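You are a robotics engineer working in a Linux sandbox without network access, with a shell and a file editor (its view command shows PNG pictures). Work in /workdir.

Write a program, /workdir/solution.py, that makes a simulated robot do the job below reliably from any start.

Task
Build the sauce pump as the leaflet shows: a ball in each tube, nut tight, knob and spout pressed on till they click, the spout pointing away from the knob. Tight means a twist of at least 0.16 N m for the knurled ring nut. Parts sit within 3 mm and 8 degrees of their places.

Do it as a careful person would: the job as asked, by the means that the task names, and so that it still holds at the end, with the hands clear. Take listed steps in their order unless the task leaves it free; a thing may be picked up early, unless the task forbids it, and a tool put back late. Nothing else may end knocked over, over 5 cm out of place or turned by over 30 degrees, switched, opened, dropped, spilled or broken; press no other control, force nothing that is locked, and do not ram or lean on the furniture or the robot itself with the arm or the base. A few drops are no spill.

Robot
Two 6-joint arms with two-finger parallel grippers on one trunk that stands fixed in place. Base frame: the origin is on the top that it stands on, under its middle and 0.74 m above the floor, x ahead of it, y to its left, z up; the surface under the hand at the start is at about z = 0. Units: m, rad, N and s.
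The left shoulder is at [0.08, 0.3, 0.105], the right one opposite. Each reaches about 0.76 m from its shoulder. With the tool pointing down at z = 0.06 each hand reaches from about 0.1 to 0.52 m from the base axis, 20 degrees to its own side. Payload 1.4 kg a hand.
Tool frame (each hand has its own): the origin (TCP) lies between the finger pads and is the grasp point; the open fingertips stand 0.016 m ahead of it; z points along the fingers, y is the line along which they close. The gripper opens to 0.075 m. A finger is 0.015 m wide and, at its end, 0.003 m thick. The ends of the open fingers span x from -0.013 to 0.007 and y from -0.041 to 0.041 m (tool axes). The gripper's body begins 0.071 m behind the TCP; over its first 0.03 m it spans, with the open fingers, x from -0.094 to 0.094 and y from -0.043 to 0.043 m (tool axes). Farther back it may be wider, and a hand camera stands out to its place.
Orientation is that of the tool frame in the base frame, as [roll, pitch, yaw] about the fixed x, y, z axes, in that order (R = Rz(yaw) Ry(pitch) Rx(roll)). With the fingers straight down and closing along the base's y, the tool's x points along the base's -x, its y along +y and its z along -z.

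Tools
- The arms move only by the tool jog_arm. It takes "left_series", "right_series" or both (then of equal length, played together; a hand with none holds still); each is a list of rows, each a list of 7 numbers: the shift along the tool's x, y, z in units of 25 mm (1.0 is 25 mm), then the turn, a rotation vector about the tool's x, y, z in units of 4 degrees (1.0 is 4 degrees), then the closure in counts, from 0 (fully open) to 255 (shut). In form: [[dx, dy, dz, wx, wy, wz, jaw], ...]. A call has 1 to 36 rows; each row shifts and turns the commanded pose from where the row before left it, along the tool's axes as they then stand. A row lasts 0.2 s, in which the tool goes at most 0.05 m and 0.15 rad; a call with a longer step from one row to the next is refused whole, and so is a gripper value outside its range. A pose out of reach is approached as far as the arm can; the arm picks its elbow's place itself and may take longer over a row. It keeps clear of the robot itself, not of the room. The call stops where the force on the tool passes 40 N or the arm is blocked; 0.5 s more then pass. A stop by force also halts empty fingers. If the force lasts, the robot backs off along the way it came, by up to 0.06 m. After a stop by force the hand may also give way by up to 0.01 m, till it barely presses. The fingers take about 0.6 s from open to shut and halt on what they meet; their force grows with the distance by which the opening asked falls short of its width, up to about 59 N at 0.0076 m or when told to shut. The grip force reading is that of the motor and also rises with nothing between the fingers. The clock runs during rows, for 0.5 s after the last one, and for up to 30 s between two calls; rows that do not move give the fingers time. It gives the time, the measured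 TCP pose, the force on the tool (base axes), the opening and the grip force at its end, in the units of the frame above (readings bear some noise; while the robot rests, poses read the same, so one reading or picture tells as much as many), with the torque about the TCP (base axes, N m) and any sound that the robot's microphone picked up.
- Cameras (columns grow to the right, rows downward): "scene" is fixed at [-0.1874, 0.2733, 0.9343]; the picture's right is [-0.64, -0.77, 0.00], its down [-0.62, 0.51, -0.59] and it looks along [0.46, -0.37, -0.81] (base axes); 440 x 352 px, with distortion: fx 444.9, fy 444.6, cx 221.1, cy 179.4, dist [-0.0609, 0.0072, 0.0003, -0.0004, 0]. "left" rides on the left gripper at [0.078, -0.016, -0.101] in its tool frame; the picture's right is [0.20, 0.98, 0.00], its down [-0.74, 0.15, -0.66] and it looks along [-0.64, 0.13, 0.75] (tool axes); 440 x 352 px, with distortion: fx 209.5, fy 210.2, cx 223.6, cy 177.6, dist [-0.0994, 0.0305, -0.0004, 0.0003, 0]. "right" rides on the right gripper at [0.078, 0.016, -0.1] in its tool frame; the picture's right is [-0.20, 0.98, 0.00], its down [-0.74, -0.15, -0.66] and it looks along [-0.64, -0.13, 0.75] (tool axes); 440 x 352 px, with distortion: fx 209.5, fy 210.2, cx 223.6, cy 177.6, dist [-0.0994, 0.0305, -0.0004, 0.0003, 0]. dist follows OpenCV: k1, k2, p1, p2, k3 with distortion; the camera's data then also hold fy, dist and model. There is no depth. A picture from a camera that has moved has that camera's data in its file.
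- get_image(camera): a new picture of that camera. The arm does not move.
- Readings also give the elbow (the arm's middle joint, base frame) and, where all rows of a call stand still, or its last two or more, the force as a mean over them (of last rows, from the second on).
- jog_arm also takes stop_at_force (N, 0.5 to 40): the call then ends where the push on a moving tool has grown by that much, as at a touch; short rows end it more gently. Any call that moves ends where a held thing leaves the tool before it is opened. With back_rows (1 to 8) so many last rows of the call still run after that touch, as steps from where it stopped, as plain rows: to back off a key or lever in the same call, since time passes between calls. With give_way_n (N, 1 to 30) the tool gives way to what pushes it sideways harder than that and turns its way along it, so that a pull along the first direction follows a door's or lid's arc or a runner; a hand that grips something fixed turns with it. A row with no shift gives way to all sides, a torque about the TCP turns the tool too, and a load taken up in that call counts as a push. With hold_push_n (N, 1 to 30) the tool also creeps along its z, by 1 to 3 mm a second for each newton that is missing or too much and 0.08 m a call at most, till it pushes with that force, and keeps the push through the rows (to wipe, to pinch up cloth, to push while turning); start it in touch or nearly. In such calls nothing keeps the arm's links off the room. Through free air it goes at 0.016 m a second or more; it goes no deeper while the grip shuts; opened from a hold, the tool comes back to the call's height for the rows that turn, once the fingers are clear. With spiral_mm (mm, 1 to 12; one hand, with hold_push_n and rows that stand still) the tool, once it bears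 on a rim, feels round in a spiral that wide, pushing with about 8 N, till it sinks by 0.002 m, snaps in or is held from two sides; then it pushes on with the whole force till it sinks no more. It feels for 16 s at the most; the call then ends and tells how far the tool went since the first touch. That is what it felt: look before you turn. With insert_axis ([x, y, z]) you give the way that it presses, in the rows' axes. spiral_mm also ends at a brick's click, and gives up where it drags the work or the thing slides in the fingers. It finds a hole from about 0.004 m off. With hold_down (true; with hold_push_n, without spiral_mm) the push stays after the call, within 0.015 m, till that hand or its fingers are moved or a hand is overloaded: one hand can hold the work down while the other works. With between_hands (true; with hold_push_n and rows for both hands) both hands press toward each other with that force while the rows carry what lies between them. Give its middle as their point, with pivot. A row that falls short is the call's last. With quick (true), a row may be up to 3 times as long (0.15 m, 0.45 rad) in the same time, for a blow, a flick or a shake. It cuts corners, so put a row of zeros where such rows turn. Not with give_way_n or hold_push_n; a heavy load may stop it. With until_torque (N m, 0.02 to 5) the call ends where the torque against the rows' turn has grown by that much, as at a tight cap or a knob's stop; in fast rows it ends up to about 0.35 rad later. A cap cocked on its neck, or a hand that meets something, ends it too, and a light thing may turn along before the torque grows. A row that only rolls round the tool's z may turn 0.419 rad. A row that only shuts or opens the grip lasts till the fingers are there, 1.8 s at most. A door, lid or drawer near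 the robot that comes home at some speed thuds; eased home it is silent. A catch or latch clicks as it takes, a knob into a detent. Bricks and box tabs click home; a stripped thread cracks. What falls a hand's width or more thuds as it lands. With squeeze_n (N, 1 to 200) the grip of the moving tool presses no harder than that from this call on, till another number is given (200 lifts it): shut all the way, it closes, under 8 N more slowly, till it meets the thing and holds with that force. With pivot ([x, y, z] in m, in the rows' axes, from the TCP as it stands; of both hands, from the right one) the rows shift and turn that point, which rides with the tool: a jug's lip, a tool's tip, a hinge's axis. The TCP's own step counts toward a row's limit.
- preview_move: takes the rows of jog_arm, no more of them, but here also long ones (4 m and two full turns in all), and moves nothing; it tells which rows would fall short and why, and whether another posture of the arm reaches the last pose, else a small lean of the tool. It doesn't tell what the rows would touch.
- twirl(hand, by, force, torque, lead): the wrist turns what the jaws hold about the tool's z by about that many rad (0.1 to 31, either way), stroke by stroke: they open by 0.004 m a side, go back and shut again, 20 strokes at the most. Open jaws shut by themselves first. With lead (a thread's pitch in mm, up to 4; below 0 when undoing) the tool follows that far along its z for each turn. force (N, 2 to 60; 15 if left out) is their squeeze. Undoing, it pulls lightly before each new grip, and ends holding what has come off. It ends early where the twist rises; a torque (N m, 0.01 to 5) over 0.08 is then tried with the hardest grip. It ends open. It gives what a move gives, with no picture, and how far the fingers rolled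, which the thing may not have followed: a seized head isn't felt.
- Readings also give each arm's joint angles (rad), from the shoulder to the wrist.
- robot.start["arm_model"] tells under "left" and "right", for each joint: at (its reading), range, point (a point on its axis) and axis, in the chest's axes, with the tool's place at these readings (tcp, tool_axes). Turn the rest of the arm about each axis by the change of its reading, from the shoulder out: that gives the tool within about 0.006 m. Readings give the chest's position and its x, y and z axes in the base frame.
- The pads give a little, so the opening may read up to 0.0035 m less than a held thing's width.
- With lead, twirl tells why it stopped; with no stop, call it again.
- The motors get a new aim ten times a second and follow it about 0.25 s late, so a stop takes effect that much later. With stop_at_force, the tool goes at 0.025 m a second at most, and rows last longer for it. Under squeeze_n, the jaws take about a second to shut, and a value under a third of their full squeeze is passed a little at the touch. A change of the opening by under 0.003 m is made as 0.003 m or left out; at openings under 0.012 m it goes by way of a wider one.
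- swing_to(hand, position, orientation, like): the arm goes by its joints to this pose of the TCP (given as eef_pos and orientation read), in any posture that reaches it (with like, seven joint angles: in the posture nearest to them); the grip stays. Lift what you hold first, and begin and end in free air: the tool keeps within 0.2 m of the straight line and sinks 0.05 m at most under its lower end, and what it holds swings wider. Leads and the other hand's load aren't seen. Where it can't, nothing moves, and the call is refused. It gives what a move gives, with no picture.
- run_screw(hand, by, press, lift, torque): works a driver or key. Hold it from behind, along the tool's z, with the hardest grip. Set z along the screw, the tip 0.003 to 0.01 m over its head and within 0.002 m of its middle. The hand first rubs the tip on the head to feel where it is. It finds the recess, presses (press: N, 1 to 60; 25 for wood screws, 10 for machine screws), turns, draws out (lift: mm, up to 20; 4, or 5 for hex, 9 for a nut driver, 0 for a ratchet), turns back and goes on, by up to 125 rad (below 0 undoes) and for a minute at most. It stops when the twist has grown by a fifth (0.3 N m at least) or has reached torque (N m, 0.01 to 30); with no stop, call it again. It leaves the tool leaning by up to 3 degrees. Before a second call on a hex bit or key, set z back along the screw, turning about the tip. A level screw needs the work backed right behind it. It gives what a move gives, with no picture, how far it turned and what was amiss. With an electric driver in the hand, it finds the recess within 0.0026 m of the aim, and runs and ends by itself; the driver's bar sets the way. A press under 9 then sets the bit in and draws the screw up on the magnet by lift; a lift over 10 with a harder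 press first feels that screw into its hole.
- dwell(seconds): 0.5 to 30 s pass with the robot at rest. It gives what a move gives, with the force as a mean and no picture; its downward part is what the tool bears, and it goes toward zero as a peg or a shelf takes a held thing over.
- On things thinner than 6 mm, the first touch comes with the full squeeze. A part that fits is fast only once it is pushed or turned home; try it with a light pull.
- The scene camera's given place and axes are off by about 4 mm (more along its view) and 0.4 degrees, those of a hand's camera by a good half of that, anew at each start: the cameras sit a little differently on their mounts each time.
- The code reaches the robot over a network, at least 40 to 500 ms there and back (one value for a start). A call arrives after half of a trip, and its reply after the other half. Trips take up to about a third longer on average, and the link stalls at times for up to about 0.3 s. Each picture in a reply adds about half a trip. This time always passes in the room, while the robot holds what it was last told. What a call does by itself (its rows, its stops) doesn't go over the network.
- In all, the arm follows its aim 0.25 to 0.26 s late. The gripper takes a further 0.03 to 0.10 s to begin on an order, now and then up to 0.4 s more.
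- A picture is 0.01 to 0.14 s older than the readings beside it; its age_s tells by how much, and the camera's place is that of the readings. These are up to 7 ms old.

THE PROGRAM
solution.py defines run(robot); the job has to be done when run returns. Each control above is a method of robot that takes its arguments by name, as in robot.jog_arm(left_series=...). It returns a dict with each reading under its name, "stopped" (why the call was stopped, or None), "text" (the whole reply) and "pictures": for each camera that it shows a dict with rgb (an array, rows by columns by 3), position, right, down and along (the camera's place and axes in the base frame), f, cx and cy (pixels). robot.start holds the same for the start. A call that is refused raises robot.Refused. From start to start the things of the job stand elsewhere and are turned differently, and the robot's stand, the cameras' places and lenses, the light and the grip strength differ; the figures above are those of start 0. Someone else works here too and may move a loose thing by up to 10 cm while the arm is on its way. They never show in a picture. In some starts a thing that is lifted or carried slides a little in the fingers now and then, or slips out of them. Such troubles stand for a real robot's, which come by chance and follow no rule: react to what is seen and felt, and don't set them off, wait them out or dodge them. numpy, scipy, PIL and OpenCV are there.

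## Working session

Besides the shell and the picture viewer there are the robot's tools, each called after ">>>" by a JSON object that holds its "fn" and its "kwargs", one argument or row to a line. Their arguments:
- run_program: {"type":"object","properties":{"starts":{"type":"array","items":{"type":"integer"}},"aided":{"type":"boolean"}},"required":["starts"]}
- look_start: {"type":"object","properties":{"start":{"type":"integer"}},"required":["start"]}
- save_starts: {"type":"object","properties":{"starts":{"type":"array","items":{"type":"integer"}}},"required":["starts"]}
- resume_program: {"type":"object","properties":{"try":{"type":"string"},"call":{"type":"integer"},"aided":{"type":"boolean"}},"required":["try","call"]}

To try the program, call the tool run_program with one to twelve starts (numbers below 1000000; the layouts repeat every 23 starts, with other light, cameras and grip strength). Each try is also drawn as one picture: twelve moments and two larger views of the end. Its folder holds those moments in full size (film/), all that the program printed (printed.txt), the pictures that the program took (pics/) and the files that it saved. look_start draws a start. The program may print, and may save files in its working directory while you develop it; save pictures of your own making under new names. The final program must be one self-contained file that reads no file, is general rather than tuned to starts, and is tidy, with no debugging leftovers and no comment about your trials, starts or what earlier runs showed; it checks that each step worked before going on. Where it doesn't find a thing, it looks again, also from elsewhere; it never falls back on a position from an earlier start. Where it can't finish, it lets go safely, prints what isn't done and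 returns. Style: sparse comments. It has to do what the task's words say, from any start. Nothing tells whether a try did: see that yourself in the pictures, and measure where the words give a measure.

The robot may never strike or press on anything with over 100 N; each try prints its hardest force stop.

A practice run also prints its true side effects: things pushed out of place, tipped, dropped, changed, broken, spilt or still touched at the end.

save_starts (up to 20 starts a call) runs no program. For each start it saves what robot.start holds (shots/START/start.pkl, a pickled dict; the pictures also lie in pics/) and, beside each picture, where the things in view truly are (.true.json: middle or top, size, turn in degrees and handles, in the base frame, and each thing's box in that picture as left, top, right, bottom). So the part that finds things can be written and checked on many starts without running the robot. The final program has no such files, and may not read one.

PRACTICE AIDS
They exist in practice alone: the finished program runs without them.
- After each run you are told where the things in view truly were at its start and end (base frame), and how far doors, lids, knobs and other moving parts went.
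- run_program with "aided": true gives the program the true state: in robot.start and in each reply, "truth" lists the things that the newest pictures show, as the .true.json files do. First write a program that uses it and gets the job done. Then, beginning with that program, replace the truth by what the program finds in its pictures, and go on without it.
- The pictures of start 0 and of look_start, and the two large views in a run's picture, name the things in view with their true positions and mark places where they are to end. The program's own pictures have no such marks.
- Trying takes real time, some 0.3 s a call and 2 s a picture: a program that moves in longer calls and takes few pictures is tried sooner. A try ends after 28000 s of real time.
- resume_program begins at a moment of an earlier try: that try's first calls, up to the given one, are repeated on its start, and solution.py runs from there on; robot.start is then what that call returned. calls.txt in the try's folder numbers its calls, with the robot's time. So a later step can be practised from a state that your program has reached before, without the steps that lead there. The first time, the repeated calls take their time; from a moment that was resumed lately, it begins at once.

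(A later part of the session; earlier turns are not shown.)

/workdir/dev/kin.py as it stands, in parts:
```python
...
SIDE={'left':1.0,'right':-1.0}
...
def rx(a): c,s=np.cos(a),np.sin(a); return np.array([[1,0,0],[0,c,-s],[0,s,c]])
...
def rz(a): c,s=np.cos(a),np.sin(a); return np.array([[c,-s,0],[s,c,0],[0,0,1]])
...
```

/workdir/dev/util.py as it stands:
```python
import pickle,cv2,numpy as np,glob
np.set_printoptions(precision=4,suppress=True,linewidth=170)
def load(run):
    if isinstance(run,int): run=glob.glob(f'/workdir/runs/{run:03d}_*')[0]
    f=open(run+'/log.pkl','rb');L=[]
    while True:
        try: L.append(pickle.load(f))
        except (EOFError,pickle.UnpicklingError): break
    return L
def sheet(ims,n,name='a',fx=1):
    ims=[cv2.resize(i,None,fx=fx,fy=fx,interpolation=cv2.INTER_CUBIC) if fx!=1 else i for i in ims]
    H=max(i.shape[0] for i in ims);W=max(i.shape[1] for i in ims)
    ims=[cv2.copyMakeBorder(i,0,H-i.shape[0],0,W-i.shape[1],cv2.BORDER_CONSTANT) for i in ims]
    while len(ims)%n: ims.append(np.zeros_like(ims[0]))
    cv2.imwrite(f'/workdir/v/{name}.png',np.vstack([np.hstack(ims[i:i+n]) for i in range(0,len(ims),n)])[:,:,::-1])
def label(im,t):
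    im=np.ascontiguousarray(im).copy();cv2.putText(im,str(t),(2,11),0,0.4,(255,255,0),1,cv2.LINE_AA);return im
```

View /workdir/v/a.png

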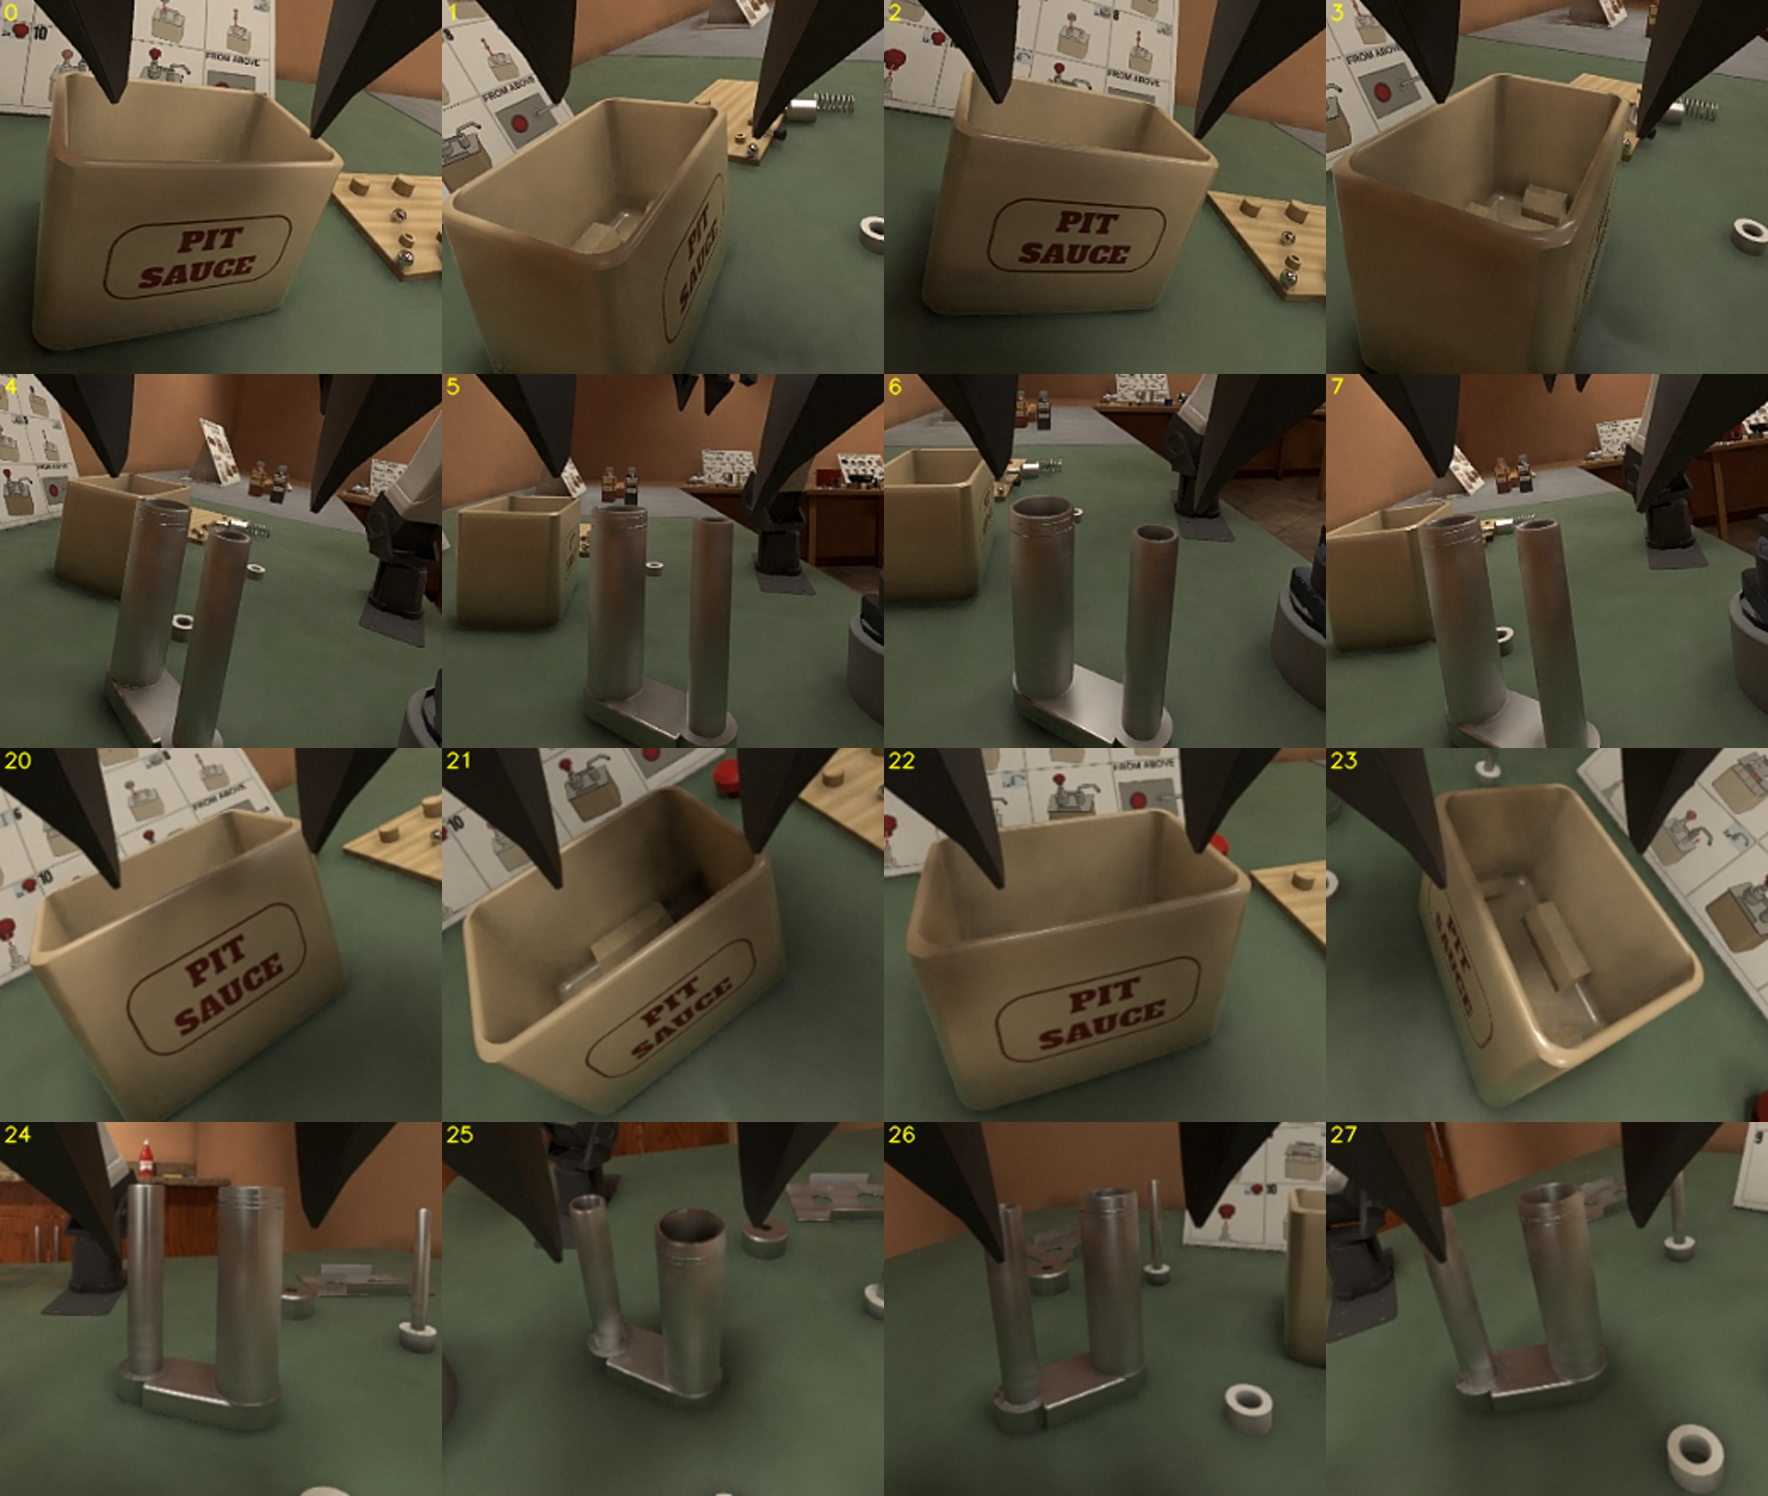

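View /workdir/v/b.png

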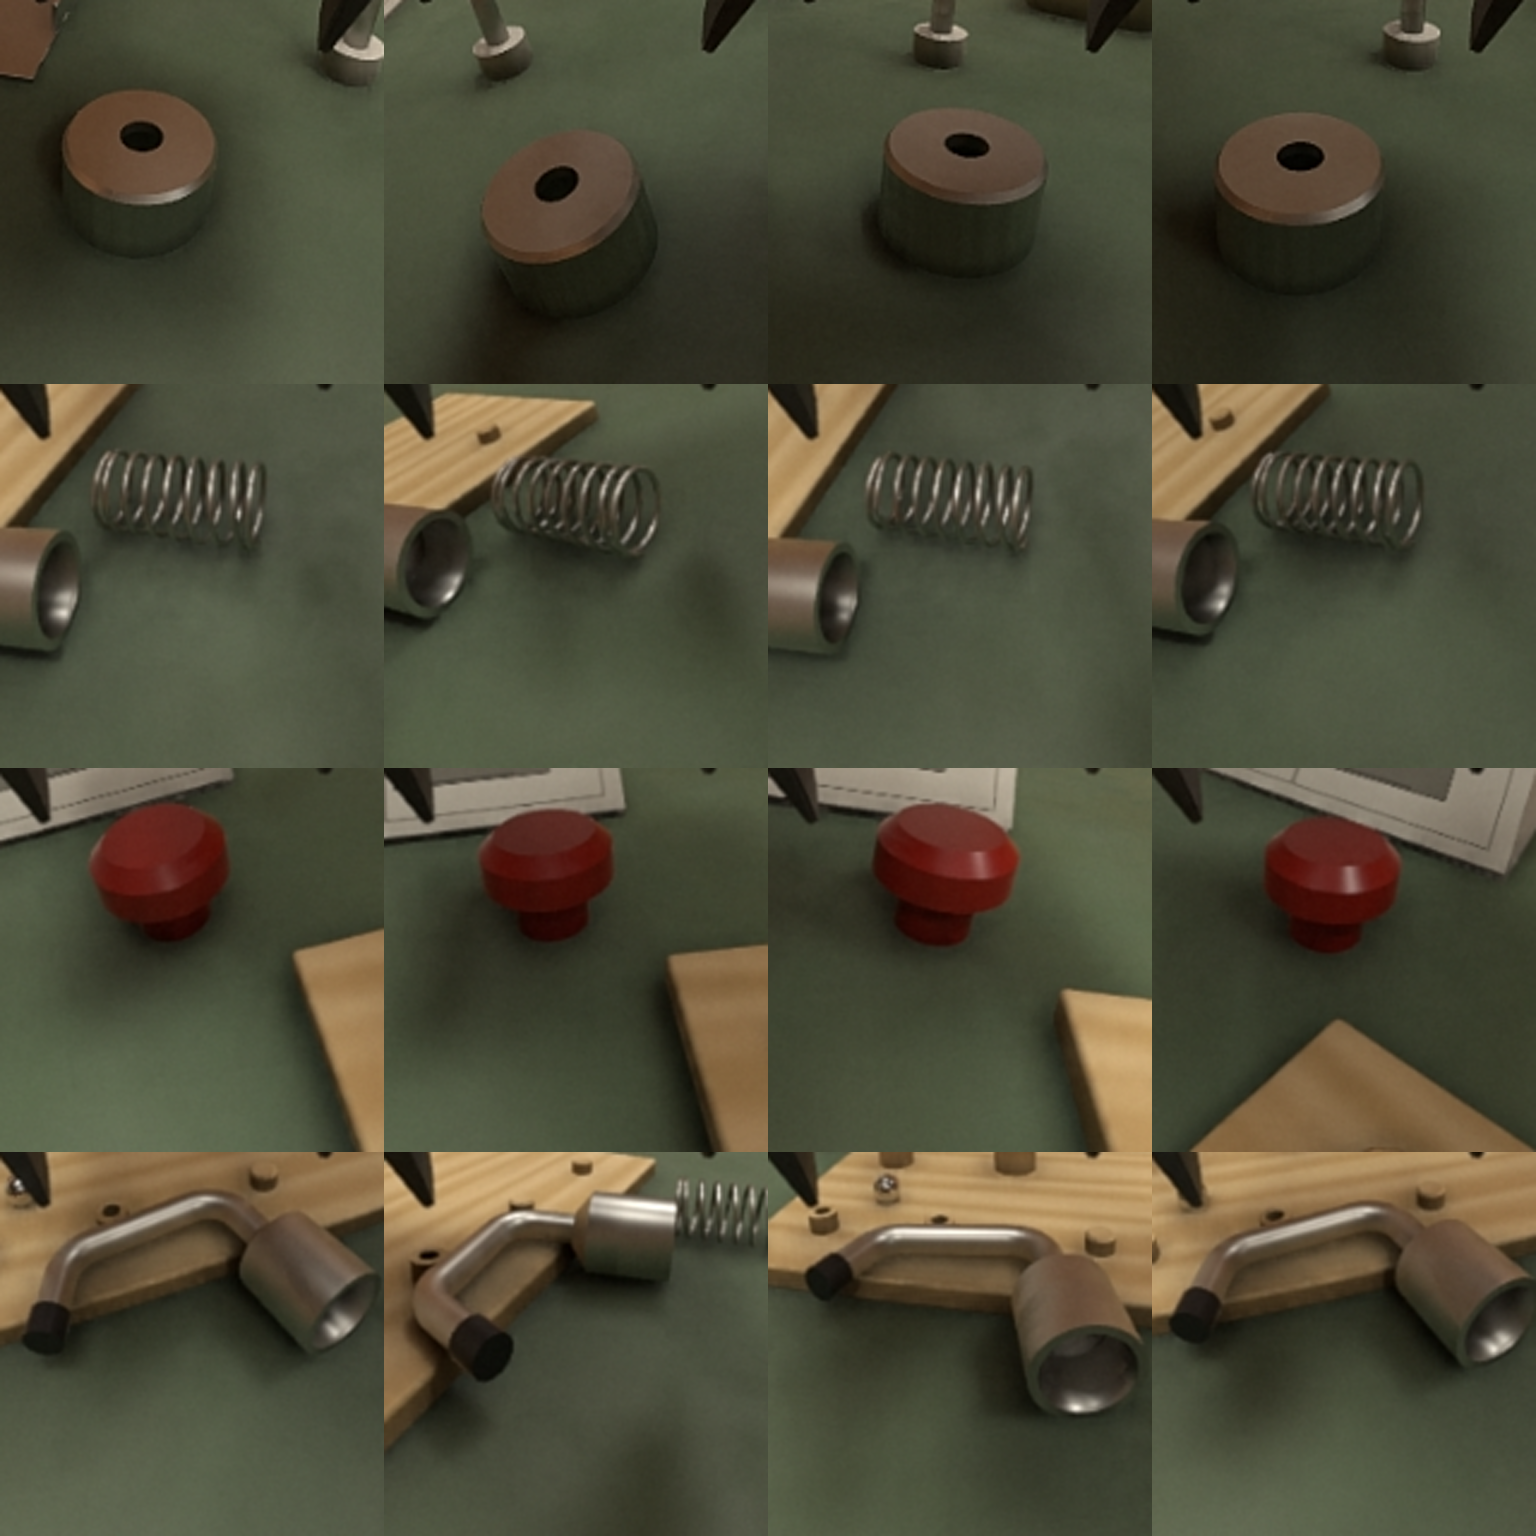

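```bash
cd /workdir; python3 -c "
import sys;sys.path.insert(0,'dev')
from util import *
L=load(7)
S=[(L[i][1]['camera'],L[i][2],L[i+1][1]['name']) for i in range(len(L)) if L[i][0]=='get_image']
def cr(i): 
    h,r,n=S[i];return label(r['pictures'][h]['rgb'][:220,90:350][::-1,::-1],i)
sheet([cr(i) for i in (8,10,12,13,14,28,33,44,57)],3,'a',2)
"
```

```text
(no output)
```

View /workdir/v/a.png

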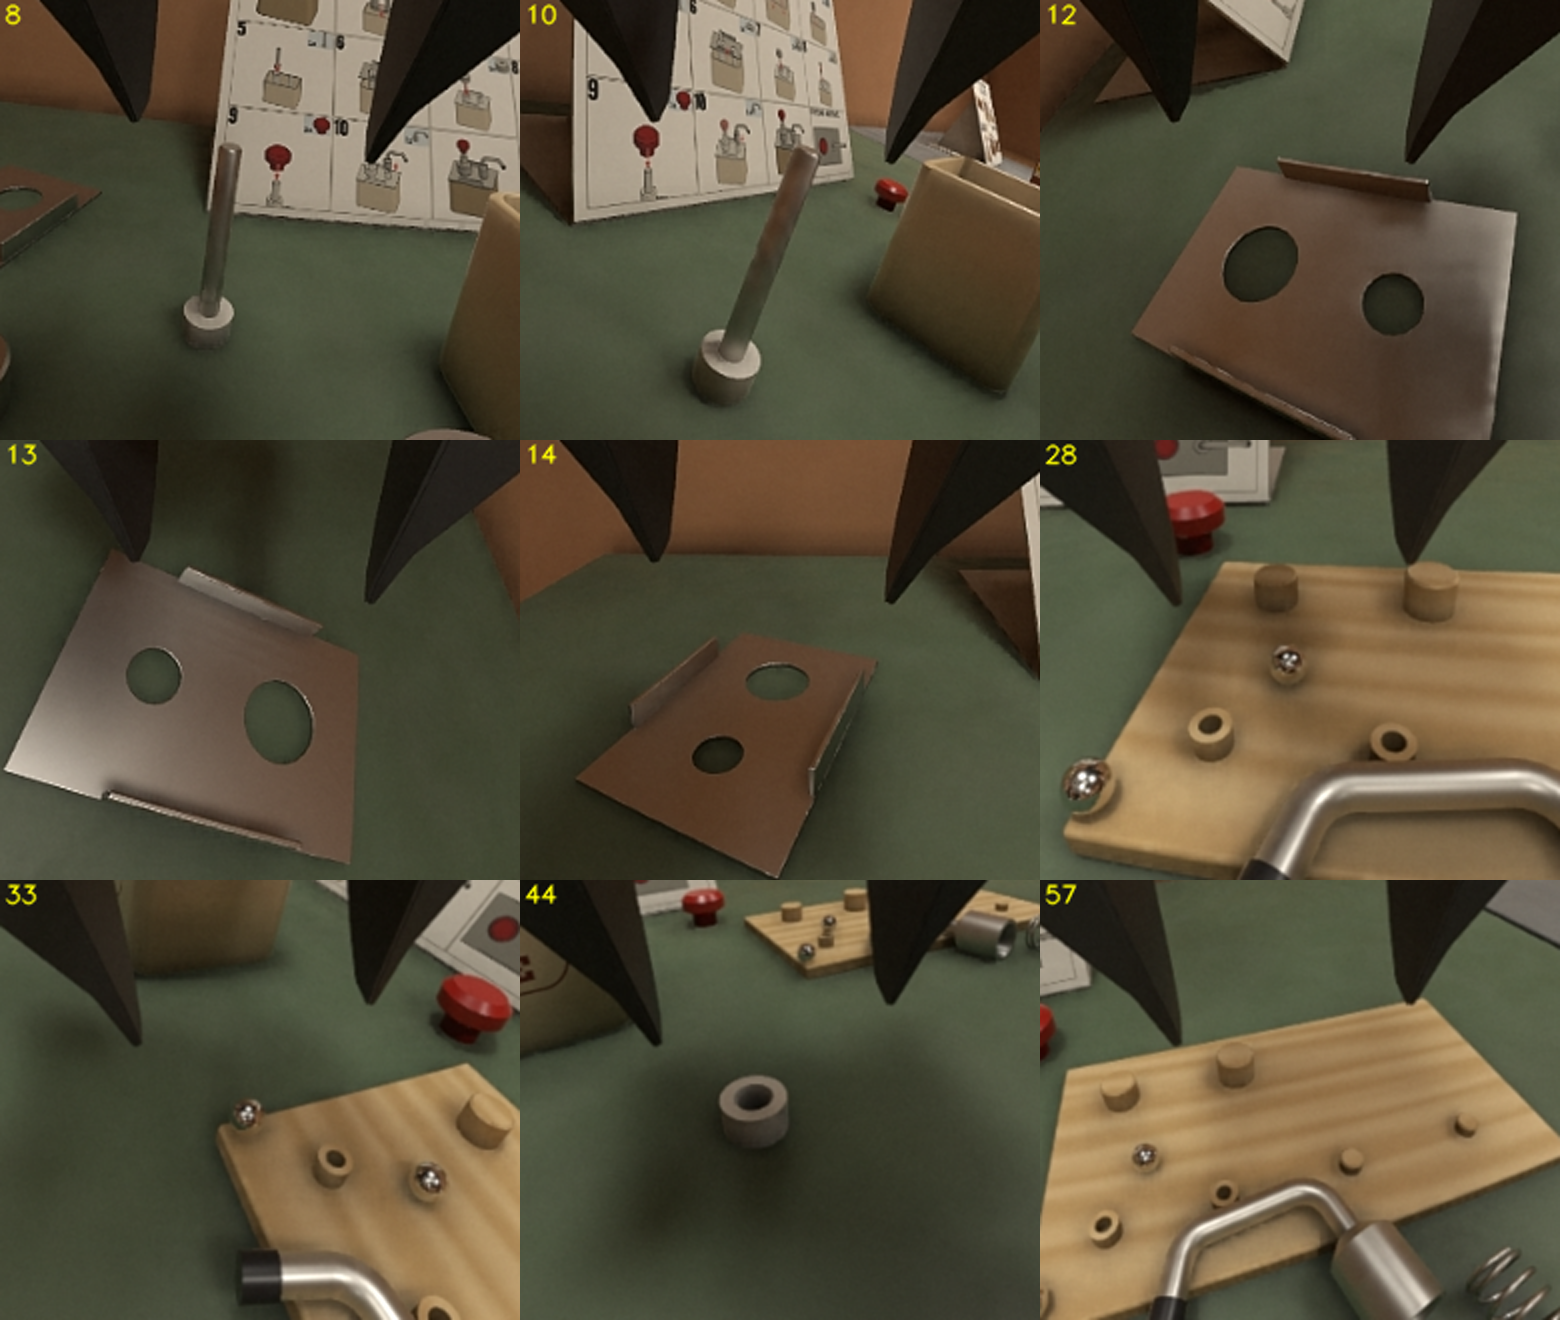

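```bash
cd /workdir; cat > dev/boxcal.py <<'E'
import sys;sys.path.insert(0,'/workdir/dev')
from util import *
from kin import *
from scipy.optimize import least_squares
a=np.linspace(0,2*np.pi,48,endpoint=False)
def rev(prof): return np.vstack([np.c_[r*np.cos(a),r*np.sin(a),np.full(48,z)] for r,z in prof])/1000
def rbox(x,y,r,zs):
    c=np.c_[np.sign(np.cos(a+1e-3))*(x-r)+r*np.cos(a),np.sign(np.sin(a+1e-3))*(y-r)+r*np.sin(a)]
    return np.vstack([np.c_[c,np.full(48,z)] for z in zs])/1000
SH={'valve ball':rev([(6.5*np.cos(t),6.5*np.sin(t)) for t in np.linspace(-1.5,1.5,13)]),
'portion collar':rev([(11.5,-6.5),(11.5,6.5)]),'knurled ring nut':rev([(22.5,-12),(22.5,10.5),(21,12)]),
'pump knob':rev([(12,-16),(21,0),(21,10),(15,16)]),'plunger':rev([(14,-57.5),(14,-42),(6,57.5)]),
'sauce crock':rbox(75,50,10,(-54,54)),'pump lid':np.vstack([rbox(76,51,0.1,(-9,-7)),rbox(35,51,.1,(9,))]),
'parts board':rbox(125,70,1,(-13.5,-3.5))}
def proj(pic,Pc):
    x=Pc[:,:2]/Pc[:,2:];r2=(x**2).sum(1,keepdims=True);k=pic['dist']
    xd=x*(1+k[0]*r2+k[1]*r2**2)+np.c_[2*k[2]*x[:,0]*x[:,1]+k[3]*(r2[:,0]+2*x[:,0]**2),k[2]*(r2[:,0]+2*x[:,1]**2)+2*k[3]*x[:,0]*x[:,1]]
    return xd*[pic['f'],pic['fy']]+[pic['cx'],pic['cy']]
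def shots(run):
    L=load(run);S=[];last=None
    for i,(n,ar,r) in enumerate(L):
        if r and 'left_eef_pos' in r: last=r;la=ar
        if n=='get_image' and ar['camera']!='scene':
            h=ar['camera'];pic=r['pictures'][h]
            obs=[]
            for o in r['truth']:
                if 'box' in o and o['name'] in SH and o['tilt']<3:
                    b=np.array(o['box'],float);ok=np.array([b[0]>3,b[1]>3,b[2]<436,b[3]<215])
                    if ok.all() or (ok.sum()>=3 and max(o['size'])>.1): obs.append((SH[o['name']]@rz(np.radians(o['yaw'])).T+o['centre'],b,ok,o['name']))
            Rc=np.c_[pic['right'],pic['down'],pic['along']];Rc=Ro.from_matrix(Rc).as_matrix()
            S.append(dict(h=h,pic=pic,obs=obs,Rc=Rc,pc=pic['position'],q=np.delete(last[h+'_joint angles'],2),p=np.array(last[h+'_eef_pos']),R=Ro.from_euler('xyz',last[h+'_orientation']).as_matrix(),cmd=la,last=last))
    return S
def res(s,pc,Rc):
    o=[]
    for P,b,ok,n in s['obs']:
        u=proj(s['pic'],(P-pc)@Rc);o.append((np.r_[u.min(0),u.max(0)]-b)[ok])
    return np.concatenate(o) if o else np.zeros(0)
if __name__=='__main__':
    S=shots(7);print(L if 0 else '')
    for i,s in enumerate(S):
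        if len(s['obs'])<4: continue
        f=lambda x:np.r_[res(s,s['pc']+x[:3]/1000,Ro.from_rotvec(np.radians(x[3:])).as_matrix()@s['Rc']),x/[30,30,30,10,10,10]]
        x=np.zeros(6)
        for sc in (5,2,1): o=least_squares(f,x,loss='cauchy',f_scale=sc);x=o.x
        dR=Ro.from_rotvec(np.radians(x[3:])).as_matrix()
        tcp=s['pc']+x[:3]/1000+dR@(s['p']-s['pc'])-s['p'];A=rz(-SIDE[s['h']]*s['q'][0])
        print(i,s['h'][0],len(s['obs']),'q',s['q'].round(2),'dtcp',(tcp@A*1000).round(1),'rot',(x[3:]@A).round(1),'tool',(x[3:]@s['R']).round(1),np.median(abs(o.fun[:-6])).round(2))
E
python3 dev/boxcal.py
```

```text
(no output)
```

```bash
cd /workdir; python3 -c "
import sys;sys.path.insert(0,'dev')
from util import *
L=load(7)
for n,a,r in L[5:12]:
    if r: print(n,r.keys() if n=='get_image' else '',r['text'][:100] if n=='get_image' else '', str(r.get('truth'))[:500])
"; ls runs/007_start0/pics | head -12
```

```text
swing_to   [{'name': 'sauce crock', 'centre': [0.359, -0.099, 0.055], 'size': [0.15, 0.1, 0.11], 'yaw': -75.0, 'tilt': 0, 'foot_top_z': [0.0, 0.11]}, {'name': 'pump body', 'centre': [0.179, 0.056, 0.065], 'size': [0.102, 0.04, 0.13], 'yaw': 158.0, 'tilt': 0, 'foot_top_z': [0.0, 0.13]}, {'name': 'valve ball', 'centre': [0.424, -0.326, 0.017], 'size': [0.013, 0.013, 0.013], 'yaw': -98.0, 'tilt': 0, 'foot_top_z': [0.01, 0.023]}, {'name': 'valve ball', 'centre': [0.368, -0.292, 0.017], 'size': [0.013, 0.013, 0
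swing_to   [{'name': 'sauce crock', 'centre': [0.359, -0.099, 0.055], 'size': [0.15, 0.1, 0.11], 'yaw': -75.0, 'tilt': 0, 'foot_top_z': [0.0, 0.11]}, {'name': 'pump body', 'centre': [0.179, 0.056, 0.065], 'size': [0.102, 0.04, 0.13], 'yaw': 158.0, 'tilt': 0, 'foot_top_z': [0.0, 0.13]}, {'name': 'valve ball', 'centre': [0.424, -0.326, 0.017], 'size': [0.013, 0.013, 0.013], 'yaw': -98.0, 'tilt': 0, 'foot_top_z': [0.01, 0.023]}, {'name': 'valve ball', 'centre': [0.368, -0.292, 0.017], 'size': [0.013, 0.013, 0
get_image dict_keys(['stopped', 'text', 'taken', 'truth', 'pictures']) taken [{'name': 'sauce crock', 'centre': [0.359, -0.099, 0.055], 'size': [0.15, 0.1, 0.11], 'yaw': -75.0, 'tilt': 0, 'foot_top_z': [0.0, 0.11]}, {'name': 'pump body', 'centre': [0.179, 0.056, 0.065], 'size': [0.102, 0.04, 0.13], 'yaw': 158.0, 'tilt': 0, 'foot_top_z': [0.0, 0.13]}, {'name': 'valve ball', 'centre': [0.424, -0.326, 0.017], 'size': [0.013, 0.013, 0.013], 'yaw': -98.0, 'tilt': 0, 'foot_top_z': [0.01, 0.023]}, {'name': 'valve ball', 'centre': [0.368, -0.292, 0.017], 'size': [0.013, 0.013, 0
swing_to   [{'name': 'sauce crock', 'centre': [0.359, -0.099, 0.055], 'size': [0.15, 0.1, 0.11], 'yaw': -75.0, 'tilt': 0, 'foot_top_z': [0.0, 0.11]}, {'name': 'pump body', 'centre': [0.179, 0.056, 0.065], 'size': [0.102, 0.04, 0.13], 'yaw': 158.0, 'tilt': 0, 'foot_top_z': [0.0, 0.13]}, {'name': 'valve ball', 'centre': [0.424, -0.326, 0.017], 'size': [0.013, 0.013, 0.013], 'yaw': -98.0, 'tilt': 0, 'foot_top_z': [0.01, 0.023]}, {'name': 'valve ball', 'centre': [0.368, -0.292, 0.017], 'size': [0.013, 0.013, 0
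swing_to   [{'name': 'sauce crock', 'centre': [0.359, -0.099, 0.055], 'size': [0.15, 0.1, 0.11], 'yaw': -75.0, 'tilt': 0, 'foot_top_z': [0.0, 0.11]}, {'name': 'pump body', 'centre': [0.179, 0.056, 0.065], 'size': [0.102, 0.04, 0.13], 'yaw': 158.0, 'tilt': 0, 'foot_top_z': [0.0, 0.13]}, {'name': 'valve ball', 'centre': [0.424, -0.326, 0.017], 'size': [0.013, 0.013, 0.013], 'yaw': -98.0, 'tilt': 0, 'foot_top_z': [0.01, 0.023]}, {'name': 'valve ball', 'centre': [0.368, -0.292, 0.017], 'size': [0.013, 0.013, 0
swing_to   [{'name': 'sauce crock', 'centre': [0.359, -0.099, 0.055], 'size': [0.15, 0.1, 0.11], 'yaw': -75.0, 'tilt': 0, 'foot_top_z': [0.0, 0.11]}, {'name': 'pump body', 'centre': [0.179, 0.056, 0.065], 'size': [0.102, 0.04, 0.13], 'yaw': 158.0, 'tilt': 0, 'foot_top_z': [0.0, 0.13]}, {'name': 'valve ball', 'centre': [0.424, -0.326, 0.017], 'size': [0.013, 0.013, 0.013], 'yaw': -98.0, 'tilt': 0, 'foot_top_z': [0.01, 0.023]}, {'name': 'valve ball', 'centre': [0.368, -0.292, 0.017], 'size': [0.013, 0.013, 0
000_left.json
000_left.png
000_right.json
000_right.png
000_scene.json
000_scene.png
008_left.json
008_left.png
013_left.json
013_left.png
017_left.json
017_left.png
```

```bash
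cd /workdir; cat > dev/geo.py <<'E'
import cv2
import numpy as np
from scipy.spatial.transform import Rotation as Ro


def unit(v):
    return v / np.maximum(np.linalg.norm(v, axis=-1, keepdims=True), 1e-12)


def rotv(v):
    return cv2.Rodrigues(np.asarray(v, float))[0]


def pose(p=(0, 0, 0), R=np.eye(3)):
    T = np.eye(4)
    T[:3, :3], T[:3, 3] = R, p
    return T


def inv(T):
    return pose(-T[:3, :3].T @ T[:3, 3], T[:3, :3].T)


def put(T, P):
    return np.asarray(P) @ T[:3, :3].T + T[:3, 3]


def circle(r, z, x=0.0, n=40):
    a = np.arange(n) * 2 * np.pi / n
    return np.c_[x + r * np.cos(a), r * np.sin(a), np.full(n, z)]


def lathe(profile, x=0.0, n=40):
    return np.array([circle(max(r, 1e-3), z, x, n) for r, z in profile])


def rounded(hx, hy, r, z):
    a = np.concatenate([np.linspace(k, k + 1, 6) for k in range(4)]) * np.pi / 2
    sx, sy = np.repeat([1, -1, -1, 1], 6), np.repeat([1, 1, -1, -1], 6)
    return np.c_[sx * (hx - r) + r * np.cos(a), sy * (hy - r) + r * np.sin(a), np.full(24, z)]


def block(lo, hi):
    ring = np.array([[hi[0], hi[1]], [lo[0], hi[1]], [lo[0], lo[1]], [hi[0], lo[1]]], float)
    hub = ring.mean(0) + (ring - ring.mean(0)) * 1e-3
    return np.array([np.c_[r, np.full(4, z)] for r, z in ((hub, lo[2]), (ring, lo[2]), (ring, hi[2]), (hub, hi[2]))])


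def pipe(path, r, n=20):
    """Rings round a path that lies in the x-z plane."""
    path = np.asarray(path, float)
    leg = unit(np.diff(path, axis=0))
    t = unit(np.vstack([leg[:1], leg[:-1] + leg[1:], leg[-1:]]))
    c = circle(1, 0, n=n)
    return np.array([[x, 0, z] + k * (np.outer(c[:, 0], [tz, 0, -tx]) + np.outer(c[:, 1], [0, 1, 0]))
                     for (x, z), (tx, tz), k in zip(path, t, np.broadcast_to(r, len(path)))])


class Shape:
    """A part as skins over rings (given in mm), with the edges that a camera can see of it."""

    def __init__(self, skins, step=2.5, clear=()):
        rows, tris = [], []
        for k, g in enumerate(skins):
            h = np.roll(g, -1, 1)
            n = unit(np.cross(h[1:] - g[:-1], g[1:] - h[:-1]))
            wide = np.linalg.norm(h - g, axis=2) > 0.05
            rows.append([v[wide[1:-1]] for v in (g[1:-1], h[1:-1], n[:-1], n[1:])])
            slant = np.abs(np.diff(g, axis=0)[..., 2]) + (wide[1:] & wide[:-1]) > 1e-6
            rows.append([v[slant] for v in (g[:-1], g[1:], n, np.roll(n, 1, 1))])
            if k not in clear:
                tris += [np.stack(t, 2).reshape(-1, 3, 3) for t in ((g[:-1], h[:-1], h[1:]), (g[:-1], h[1:], g[1:]))]
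        a, b, n1, n2 = (np.vstack(v) for v in zip(*rows))
        size = np.linalg.norm(b - a, axis=1)
        count = np.maximum(np.round(size / step), 1).astype(int)
        i = np.repeat(np.arange(len(a)), count)
        f = (np.arange(len(i)) - np.repeat(np.cumsum(count) - count, count) + 0.5) / count[i]
        self.P = (a[i] + (b - a)[i] * f[:, None]) / 1000
        self.T, self.n1, self.n2, self.size = unit(b - a)[i], n1[i], n2[i], (size / count)[i] / 1000
        self.sharp = (self.n1 * self.n2).sum(1) < 0.8
        tris = np.vstack(tris) / 1000
        n = np.cross(tris[:, 1] - tris[:, 0], tris[:, 2] - tris[:, 0])
        keep = np.linalg.norm(n, axis=1) > 1e-7
        self.tris, self.normals = tris[keep], unit(n[keep])
        self.middle = (self.P.min(0) + self.P.max(0)) / 2
        self.radius = np.linalg.norm(self.P - self.middle, axis=1).max()

    def hides(self, eye, P, slack=0.0015):
        """Which of the points P this shape hides from the eye (all in the shape's frame)."""
        rays = P - eye
        far = np.linalg.norm(rays, axis=1)
        near = np.linalg.norm(np.cross(rays, self.middle - eye), axis=1) < self.radius * far
        out = np.zeros(len(P), bool)
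        tris = self.tris[((eye - self.tris[:, 0]) * self.normals).sum(1) > 1e-5] - eye
        if near.any() and len(tris):
            w = (np.linalg.inv(tris).transpose(2, 0, 1).astype(np.float32) @ rays[near].T.astype(np.float32))
            out[near] = ((w.min(0) >= 0) & (w.sum(0) > 1 + slack / far[near])).any(0)
        return out

    def edges(self, eye):
        d = eye - self.P
        f1, f2 = (d * self.n1).sum(1) > 0, (d * self.n2).sum(1) > 0
        i = np.flatnonzero((f1 != f2) | (self.sharp & f1))
        return i[~self.hides(eye, self.P[i])]


class View:
    """A picture with its lens; T is the camera's pose (x right, y down, z ahead)."""

    def __init__(self, pic):
        self.rgb = np.asarray(pic["rgb"], np.uint8)
        self.f = np.array([pic["f"], pic.get("fy", pic["f"])])
        self.c = np.array([pic["cx"], pic["cy"]])
        self.k = np.asarray(pic.get("dist", np.zeros(5)), float)
        self.given = pose(pic["position"], Ro.from_matrix(np.c_[pic["right"], pic["down"], pic["along"]]).as_matrix())
        self.T = self.given
        self.tone = cv2.GaussianBlur(np.log(self.rgb.astype(np.float32) + 25), (0, 0), 0.7)
        self.free = np.ones(self.rgb.shape[:2], bool)
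        self.gx, self.gy = (cv2.Sobel(self.tone, -1, *d, scale=0.125) for d in ((1, 0), (0, 1)))
        xx, yy, xy = (self.gx ** 2).sum(2), (self.gy ** 2).sum(2), (self.gx * self.gy).sum(2)
        self.grain = float(np.sqrt(np.percentile(xx + yy, 35)))
        self.grain_free = np.dstack([xx - yy, 2 * xy]) / (xx + yy + (3 * self.grain + 0.008) ** 2)[..., None]

    def lens(self, Q):
        x = Q[..., :2] / np.maximum(Q[..., 2:], 1e-3)
        r2 = np.minimum((x * x).sum(-1, keepdims=True), 4)
        k = self.k
        x = x * (1 + k[0] * r2 + k[1] * r2 * r2 + 2 * (x @ k[[3, 2]])[..., None]) + r2 * k[[3, 2]]
        return x * self.f + self.c

    def project(self, P):
        return self.lens((P - self.T[:3, 3]) @ self.T[:3, :3])

    def rays(self, uv):
        K = np.array([[self.f[0], 0, self.c[0]], [0, self.f[1], self.c[1]], [0, 0, 1]])
        x = cv2.undistortPoints(np.asarray(uv, float).reshape(-1, 1, 2), K, self.k)[:, 0]
        return unit(np.c_[x, np.ones(len(x))]) @ self.T[:3, :3].T

    def sees(self, uv):
        h, w = self.free.shape
        u, v = np.round(np.clip(uv[..., 0], 0, w - 1)).astype(int), np.round(np.clip(uv[..., 1], 0, h - 1)).astype(int)
        return (u > 1) & (u < w - 2) & (v > 1) & (v < h - 2) & self.free[v, u]

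    def outline(self, shape, T, others=()):
        """The visible edge points of a shape at T: places in its frame, pixels, normals, lengths in pixels."""
        i = shape.edges(put(inv(T), self.T[:3, 3]))
        P = put(T, shape.P[i])
        uv = self.project(P)
        ok = self.sees(uv)
        for other, U in others:
            ok[ok] = ~other.hides(put(inv(U), self.T[:3, 3]), put(inv(U), P[ok]))
        i, P, uv = i[ok], P[ok], uv[ok]
        t = (self.project(P + shape.T[i] @ T[:3, :3].T * 1e-4) - uv) * 1e4 * shape.size[i, None]
        return shape.P[i], uv, unit(np.c_[-t[:, 1], t[:, 0]]), np.minimum(np.linalg.norm(t, axis=1), 4), i

    def seek(self, uv, n, reach):
        """Along each normal, the offset of the likeliest edge and how clear it is."""
        s = np.arange(-reach - 0.5, reach + 0.6, 0.5)
        m = (uv[:, None] + s[None, :, None] * n[:, None]).astype(np.float32)
        gx, gy = (cv2.remap(g, m, None, cv2.INTER_CUBIC) for g in (self.gx, self.gy))
        across = ((gx * n[:, 0, None, None] + gy * n[:, 1, None, None]) ** 2).sum(2)
        along = (gx * gx + gy * gy).sum(2) - across
        e = np.sqrt(across)
        peak = (e[:, 1:-1] >= e[:, :-2]) & (e[:, 1:-1] > e[:, 2:]) & self.sees(m[:, 1:-1])
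        clear = (np.maximum(across - 3 * along, 0) / (across + (3 * self.grain + 0.01) ** 2))[:, 1:-1] * peak
        j = (clear * e[:, 1:-1] ** 0.3 * np.exp(-(s[1:-1] / reach) ** 2)).argmax(1)
        i = np.arange(len(uv))
        a, b, c = e[i, j], e[i, j + 1], e[i, j + 2]
        return s[j + 1] + 0.25 * np.clip((a - c) / np.minimum(a - 2 * b + c, -1e-9), -1, 1), clear[i, j]


def pick(img, uv):
    m = np.asarray(uv, np.float32)
    flat = m.reshape(-1, 2)
    pad = np.resize(flat, (-(-len(flat) // 1000) * 1000, 2)).reshape(-1, 1000, 2)
    return cv2.remap(img, pad, None, cv2.INTER_LINEAR).reshape(pad.size // 2, -1)[:len(flat)].reshape(*m.shape[:-1], -1)
E
cat > dev/shapes0.py <<'E'
from geo import *
from kin import rz,ry,rx
def foot(xa,ra,xb,rb,z):
    t=np.arccos((ra-rb)/(xb-xa));a=np.linspace(t,2*np.pi-t,18);b=np.linspace(-t,t,14)
    return np.c_[np.r_[xa+ra*np.cos(a),xb+rb*np.cos(b)],np.r_[ra*np.sin(a),rb*np.sin(b)],np.full(32,z)]
def shut(r): return r.mean(0)+(r-r.mean(0))*1e-4
def crock(hx=75,hy=50,r=10,w=5,h=110,b=2):
    return [np.array([rounded(hx-i,hy-i,max(r-i,1),z) for i,z in ((b,0),(0,b),(0,h-1.8),(.7,h-.6),(2,h),(w-2,h),(w-.7,h-.6),(w,h-1.8),(w,6))])]
def body(xa=-31,xb=35,Ra=17.5,ra=15,Rb=11,rb=8,ha=130,hb=126,fh=14,fa=20,fb=16):
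    f=[foot(xa,fa,xb,fb,z) for z in (0,fh)]
    return [np.array([shut(f[0]),*f,shut(f[1])]),lathe([(Ra,fh-1e-3),(Ra,fh),(Ra,ha),(ra,ha),(ra,fh)][1:],xa),lathe([(Rb,fh),(Rb,hb),(rb,hb),(rb,fh)],xb)]
def plunger(R=14,h=16,r=6,H=115,c=1.5): return [lathe([(0,0),(R,0),(R,h),(r,h),(r,H-c),(r-c,H),(0,H)])]
def lid(hx=76,hy=51,t=2,xa=-31,ra=19,xb=35,rb=13,tx=35,tt=3,H=18):
    return [block((-hx,-hy,0),(hx,hy,t)),block((-tx,hy-tt,t),(tx,hy,H)),block((-tx,-hy,t),(tx,tt-hy,H)),lathe([(ra+1,t),(ra,t),(ra,0)],xa),lathe([(rb+1,t),(rb,t),(rb,0)],xb)]
def nut(R=22.5,H=24,c=1.5,r=6.7): return [lathe([(0,0),(R,0),(R,H-c),(R-c,H),(r,H),(r,H-10)])]
def collar(R=11.5,H=13,r=6.7): return [lathe([(r,H/2),(r,0),(R,0),(R,H),(r,H),(r,H/2)],n=28)]
def knob(r=12,z1=15,z2=17,R=21,z3=26,rt=15,H=32): return [lathe([(0,0),(r,0),(r,z1),(R,z2),(R,z3),(rt,H),(0,H)])]
def ball(r=6.5): return [lathe([(r*np.cos(t),r+r*np.sin(t)) for t in np.linspace(-np.pi/2,np.pi/2,17)],n=32)]
def board(hx=125,hy=70,h=10): return [block((-hx,-hy,0),(hx,hy,h))]
def leaflet(hx=210,y0=-96.5,y1=96.5,z0=0,z1=265):
    L=np.hypot(y1-y0,z1-z0);g=block((-hx,0,-3),(hx,L,0));return [g@rx(np.arctan2(z1-z0,y1-y0)).T+[0,y0,z0]]
F={'sauce crock':crock,'pump body':body,'plunger':plunger,'pump lid':lid,'knurled ring nut':nut,'portion collar':collar,'pump knob':knob,'valve ball':ball,'parts board':board,'leaflet':leaflet}
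def tpose(o): return pose([*o['centre'][:2],o['foot_top_z'][0]],rz(np.radians(o['yaw'])))
def draw(v,objs,fx=1,box=None):
    im=cv2.resize(v.rgb,None,fx=fx,fy=fx,interpolation=cv2.INTER_CUBIC) if fx!=1 else v.rgb.copy()
    for k,(s,T) in enumerate(objs):
        _,uv,*_=v.outline(s,T,objs[:k]+objs[k+1:])
        for u in (uv+.5)*fx-.5: cv2.circle(im,(int(round(u[0])),int(round(u[1]))),0,(0,255,255),-1)
    return im
E
cat > dev/t1.py <<'E'
import sys;sys.path.insert(0,'/workdir/dev')
from util import *
from shapes0 import *
from boxcal import shots
S=shots(7);tr=load(7)[0][2]['truth']
objs=[(Shape(F[o['name']]()),tpose(o)) for o in tr if o['name'] in F]
import time;t=time.time()
sheet([label(draw(View(S[i]['pic']),objs)[:260],i) for i in (0,3,4,8,12,16,20,24,25,33,44,57)],3,'a',1.2)
print(time.time()-t)
E
python3 dev/t1.py
```

```text
0.4400820732116699
```

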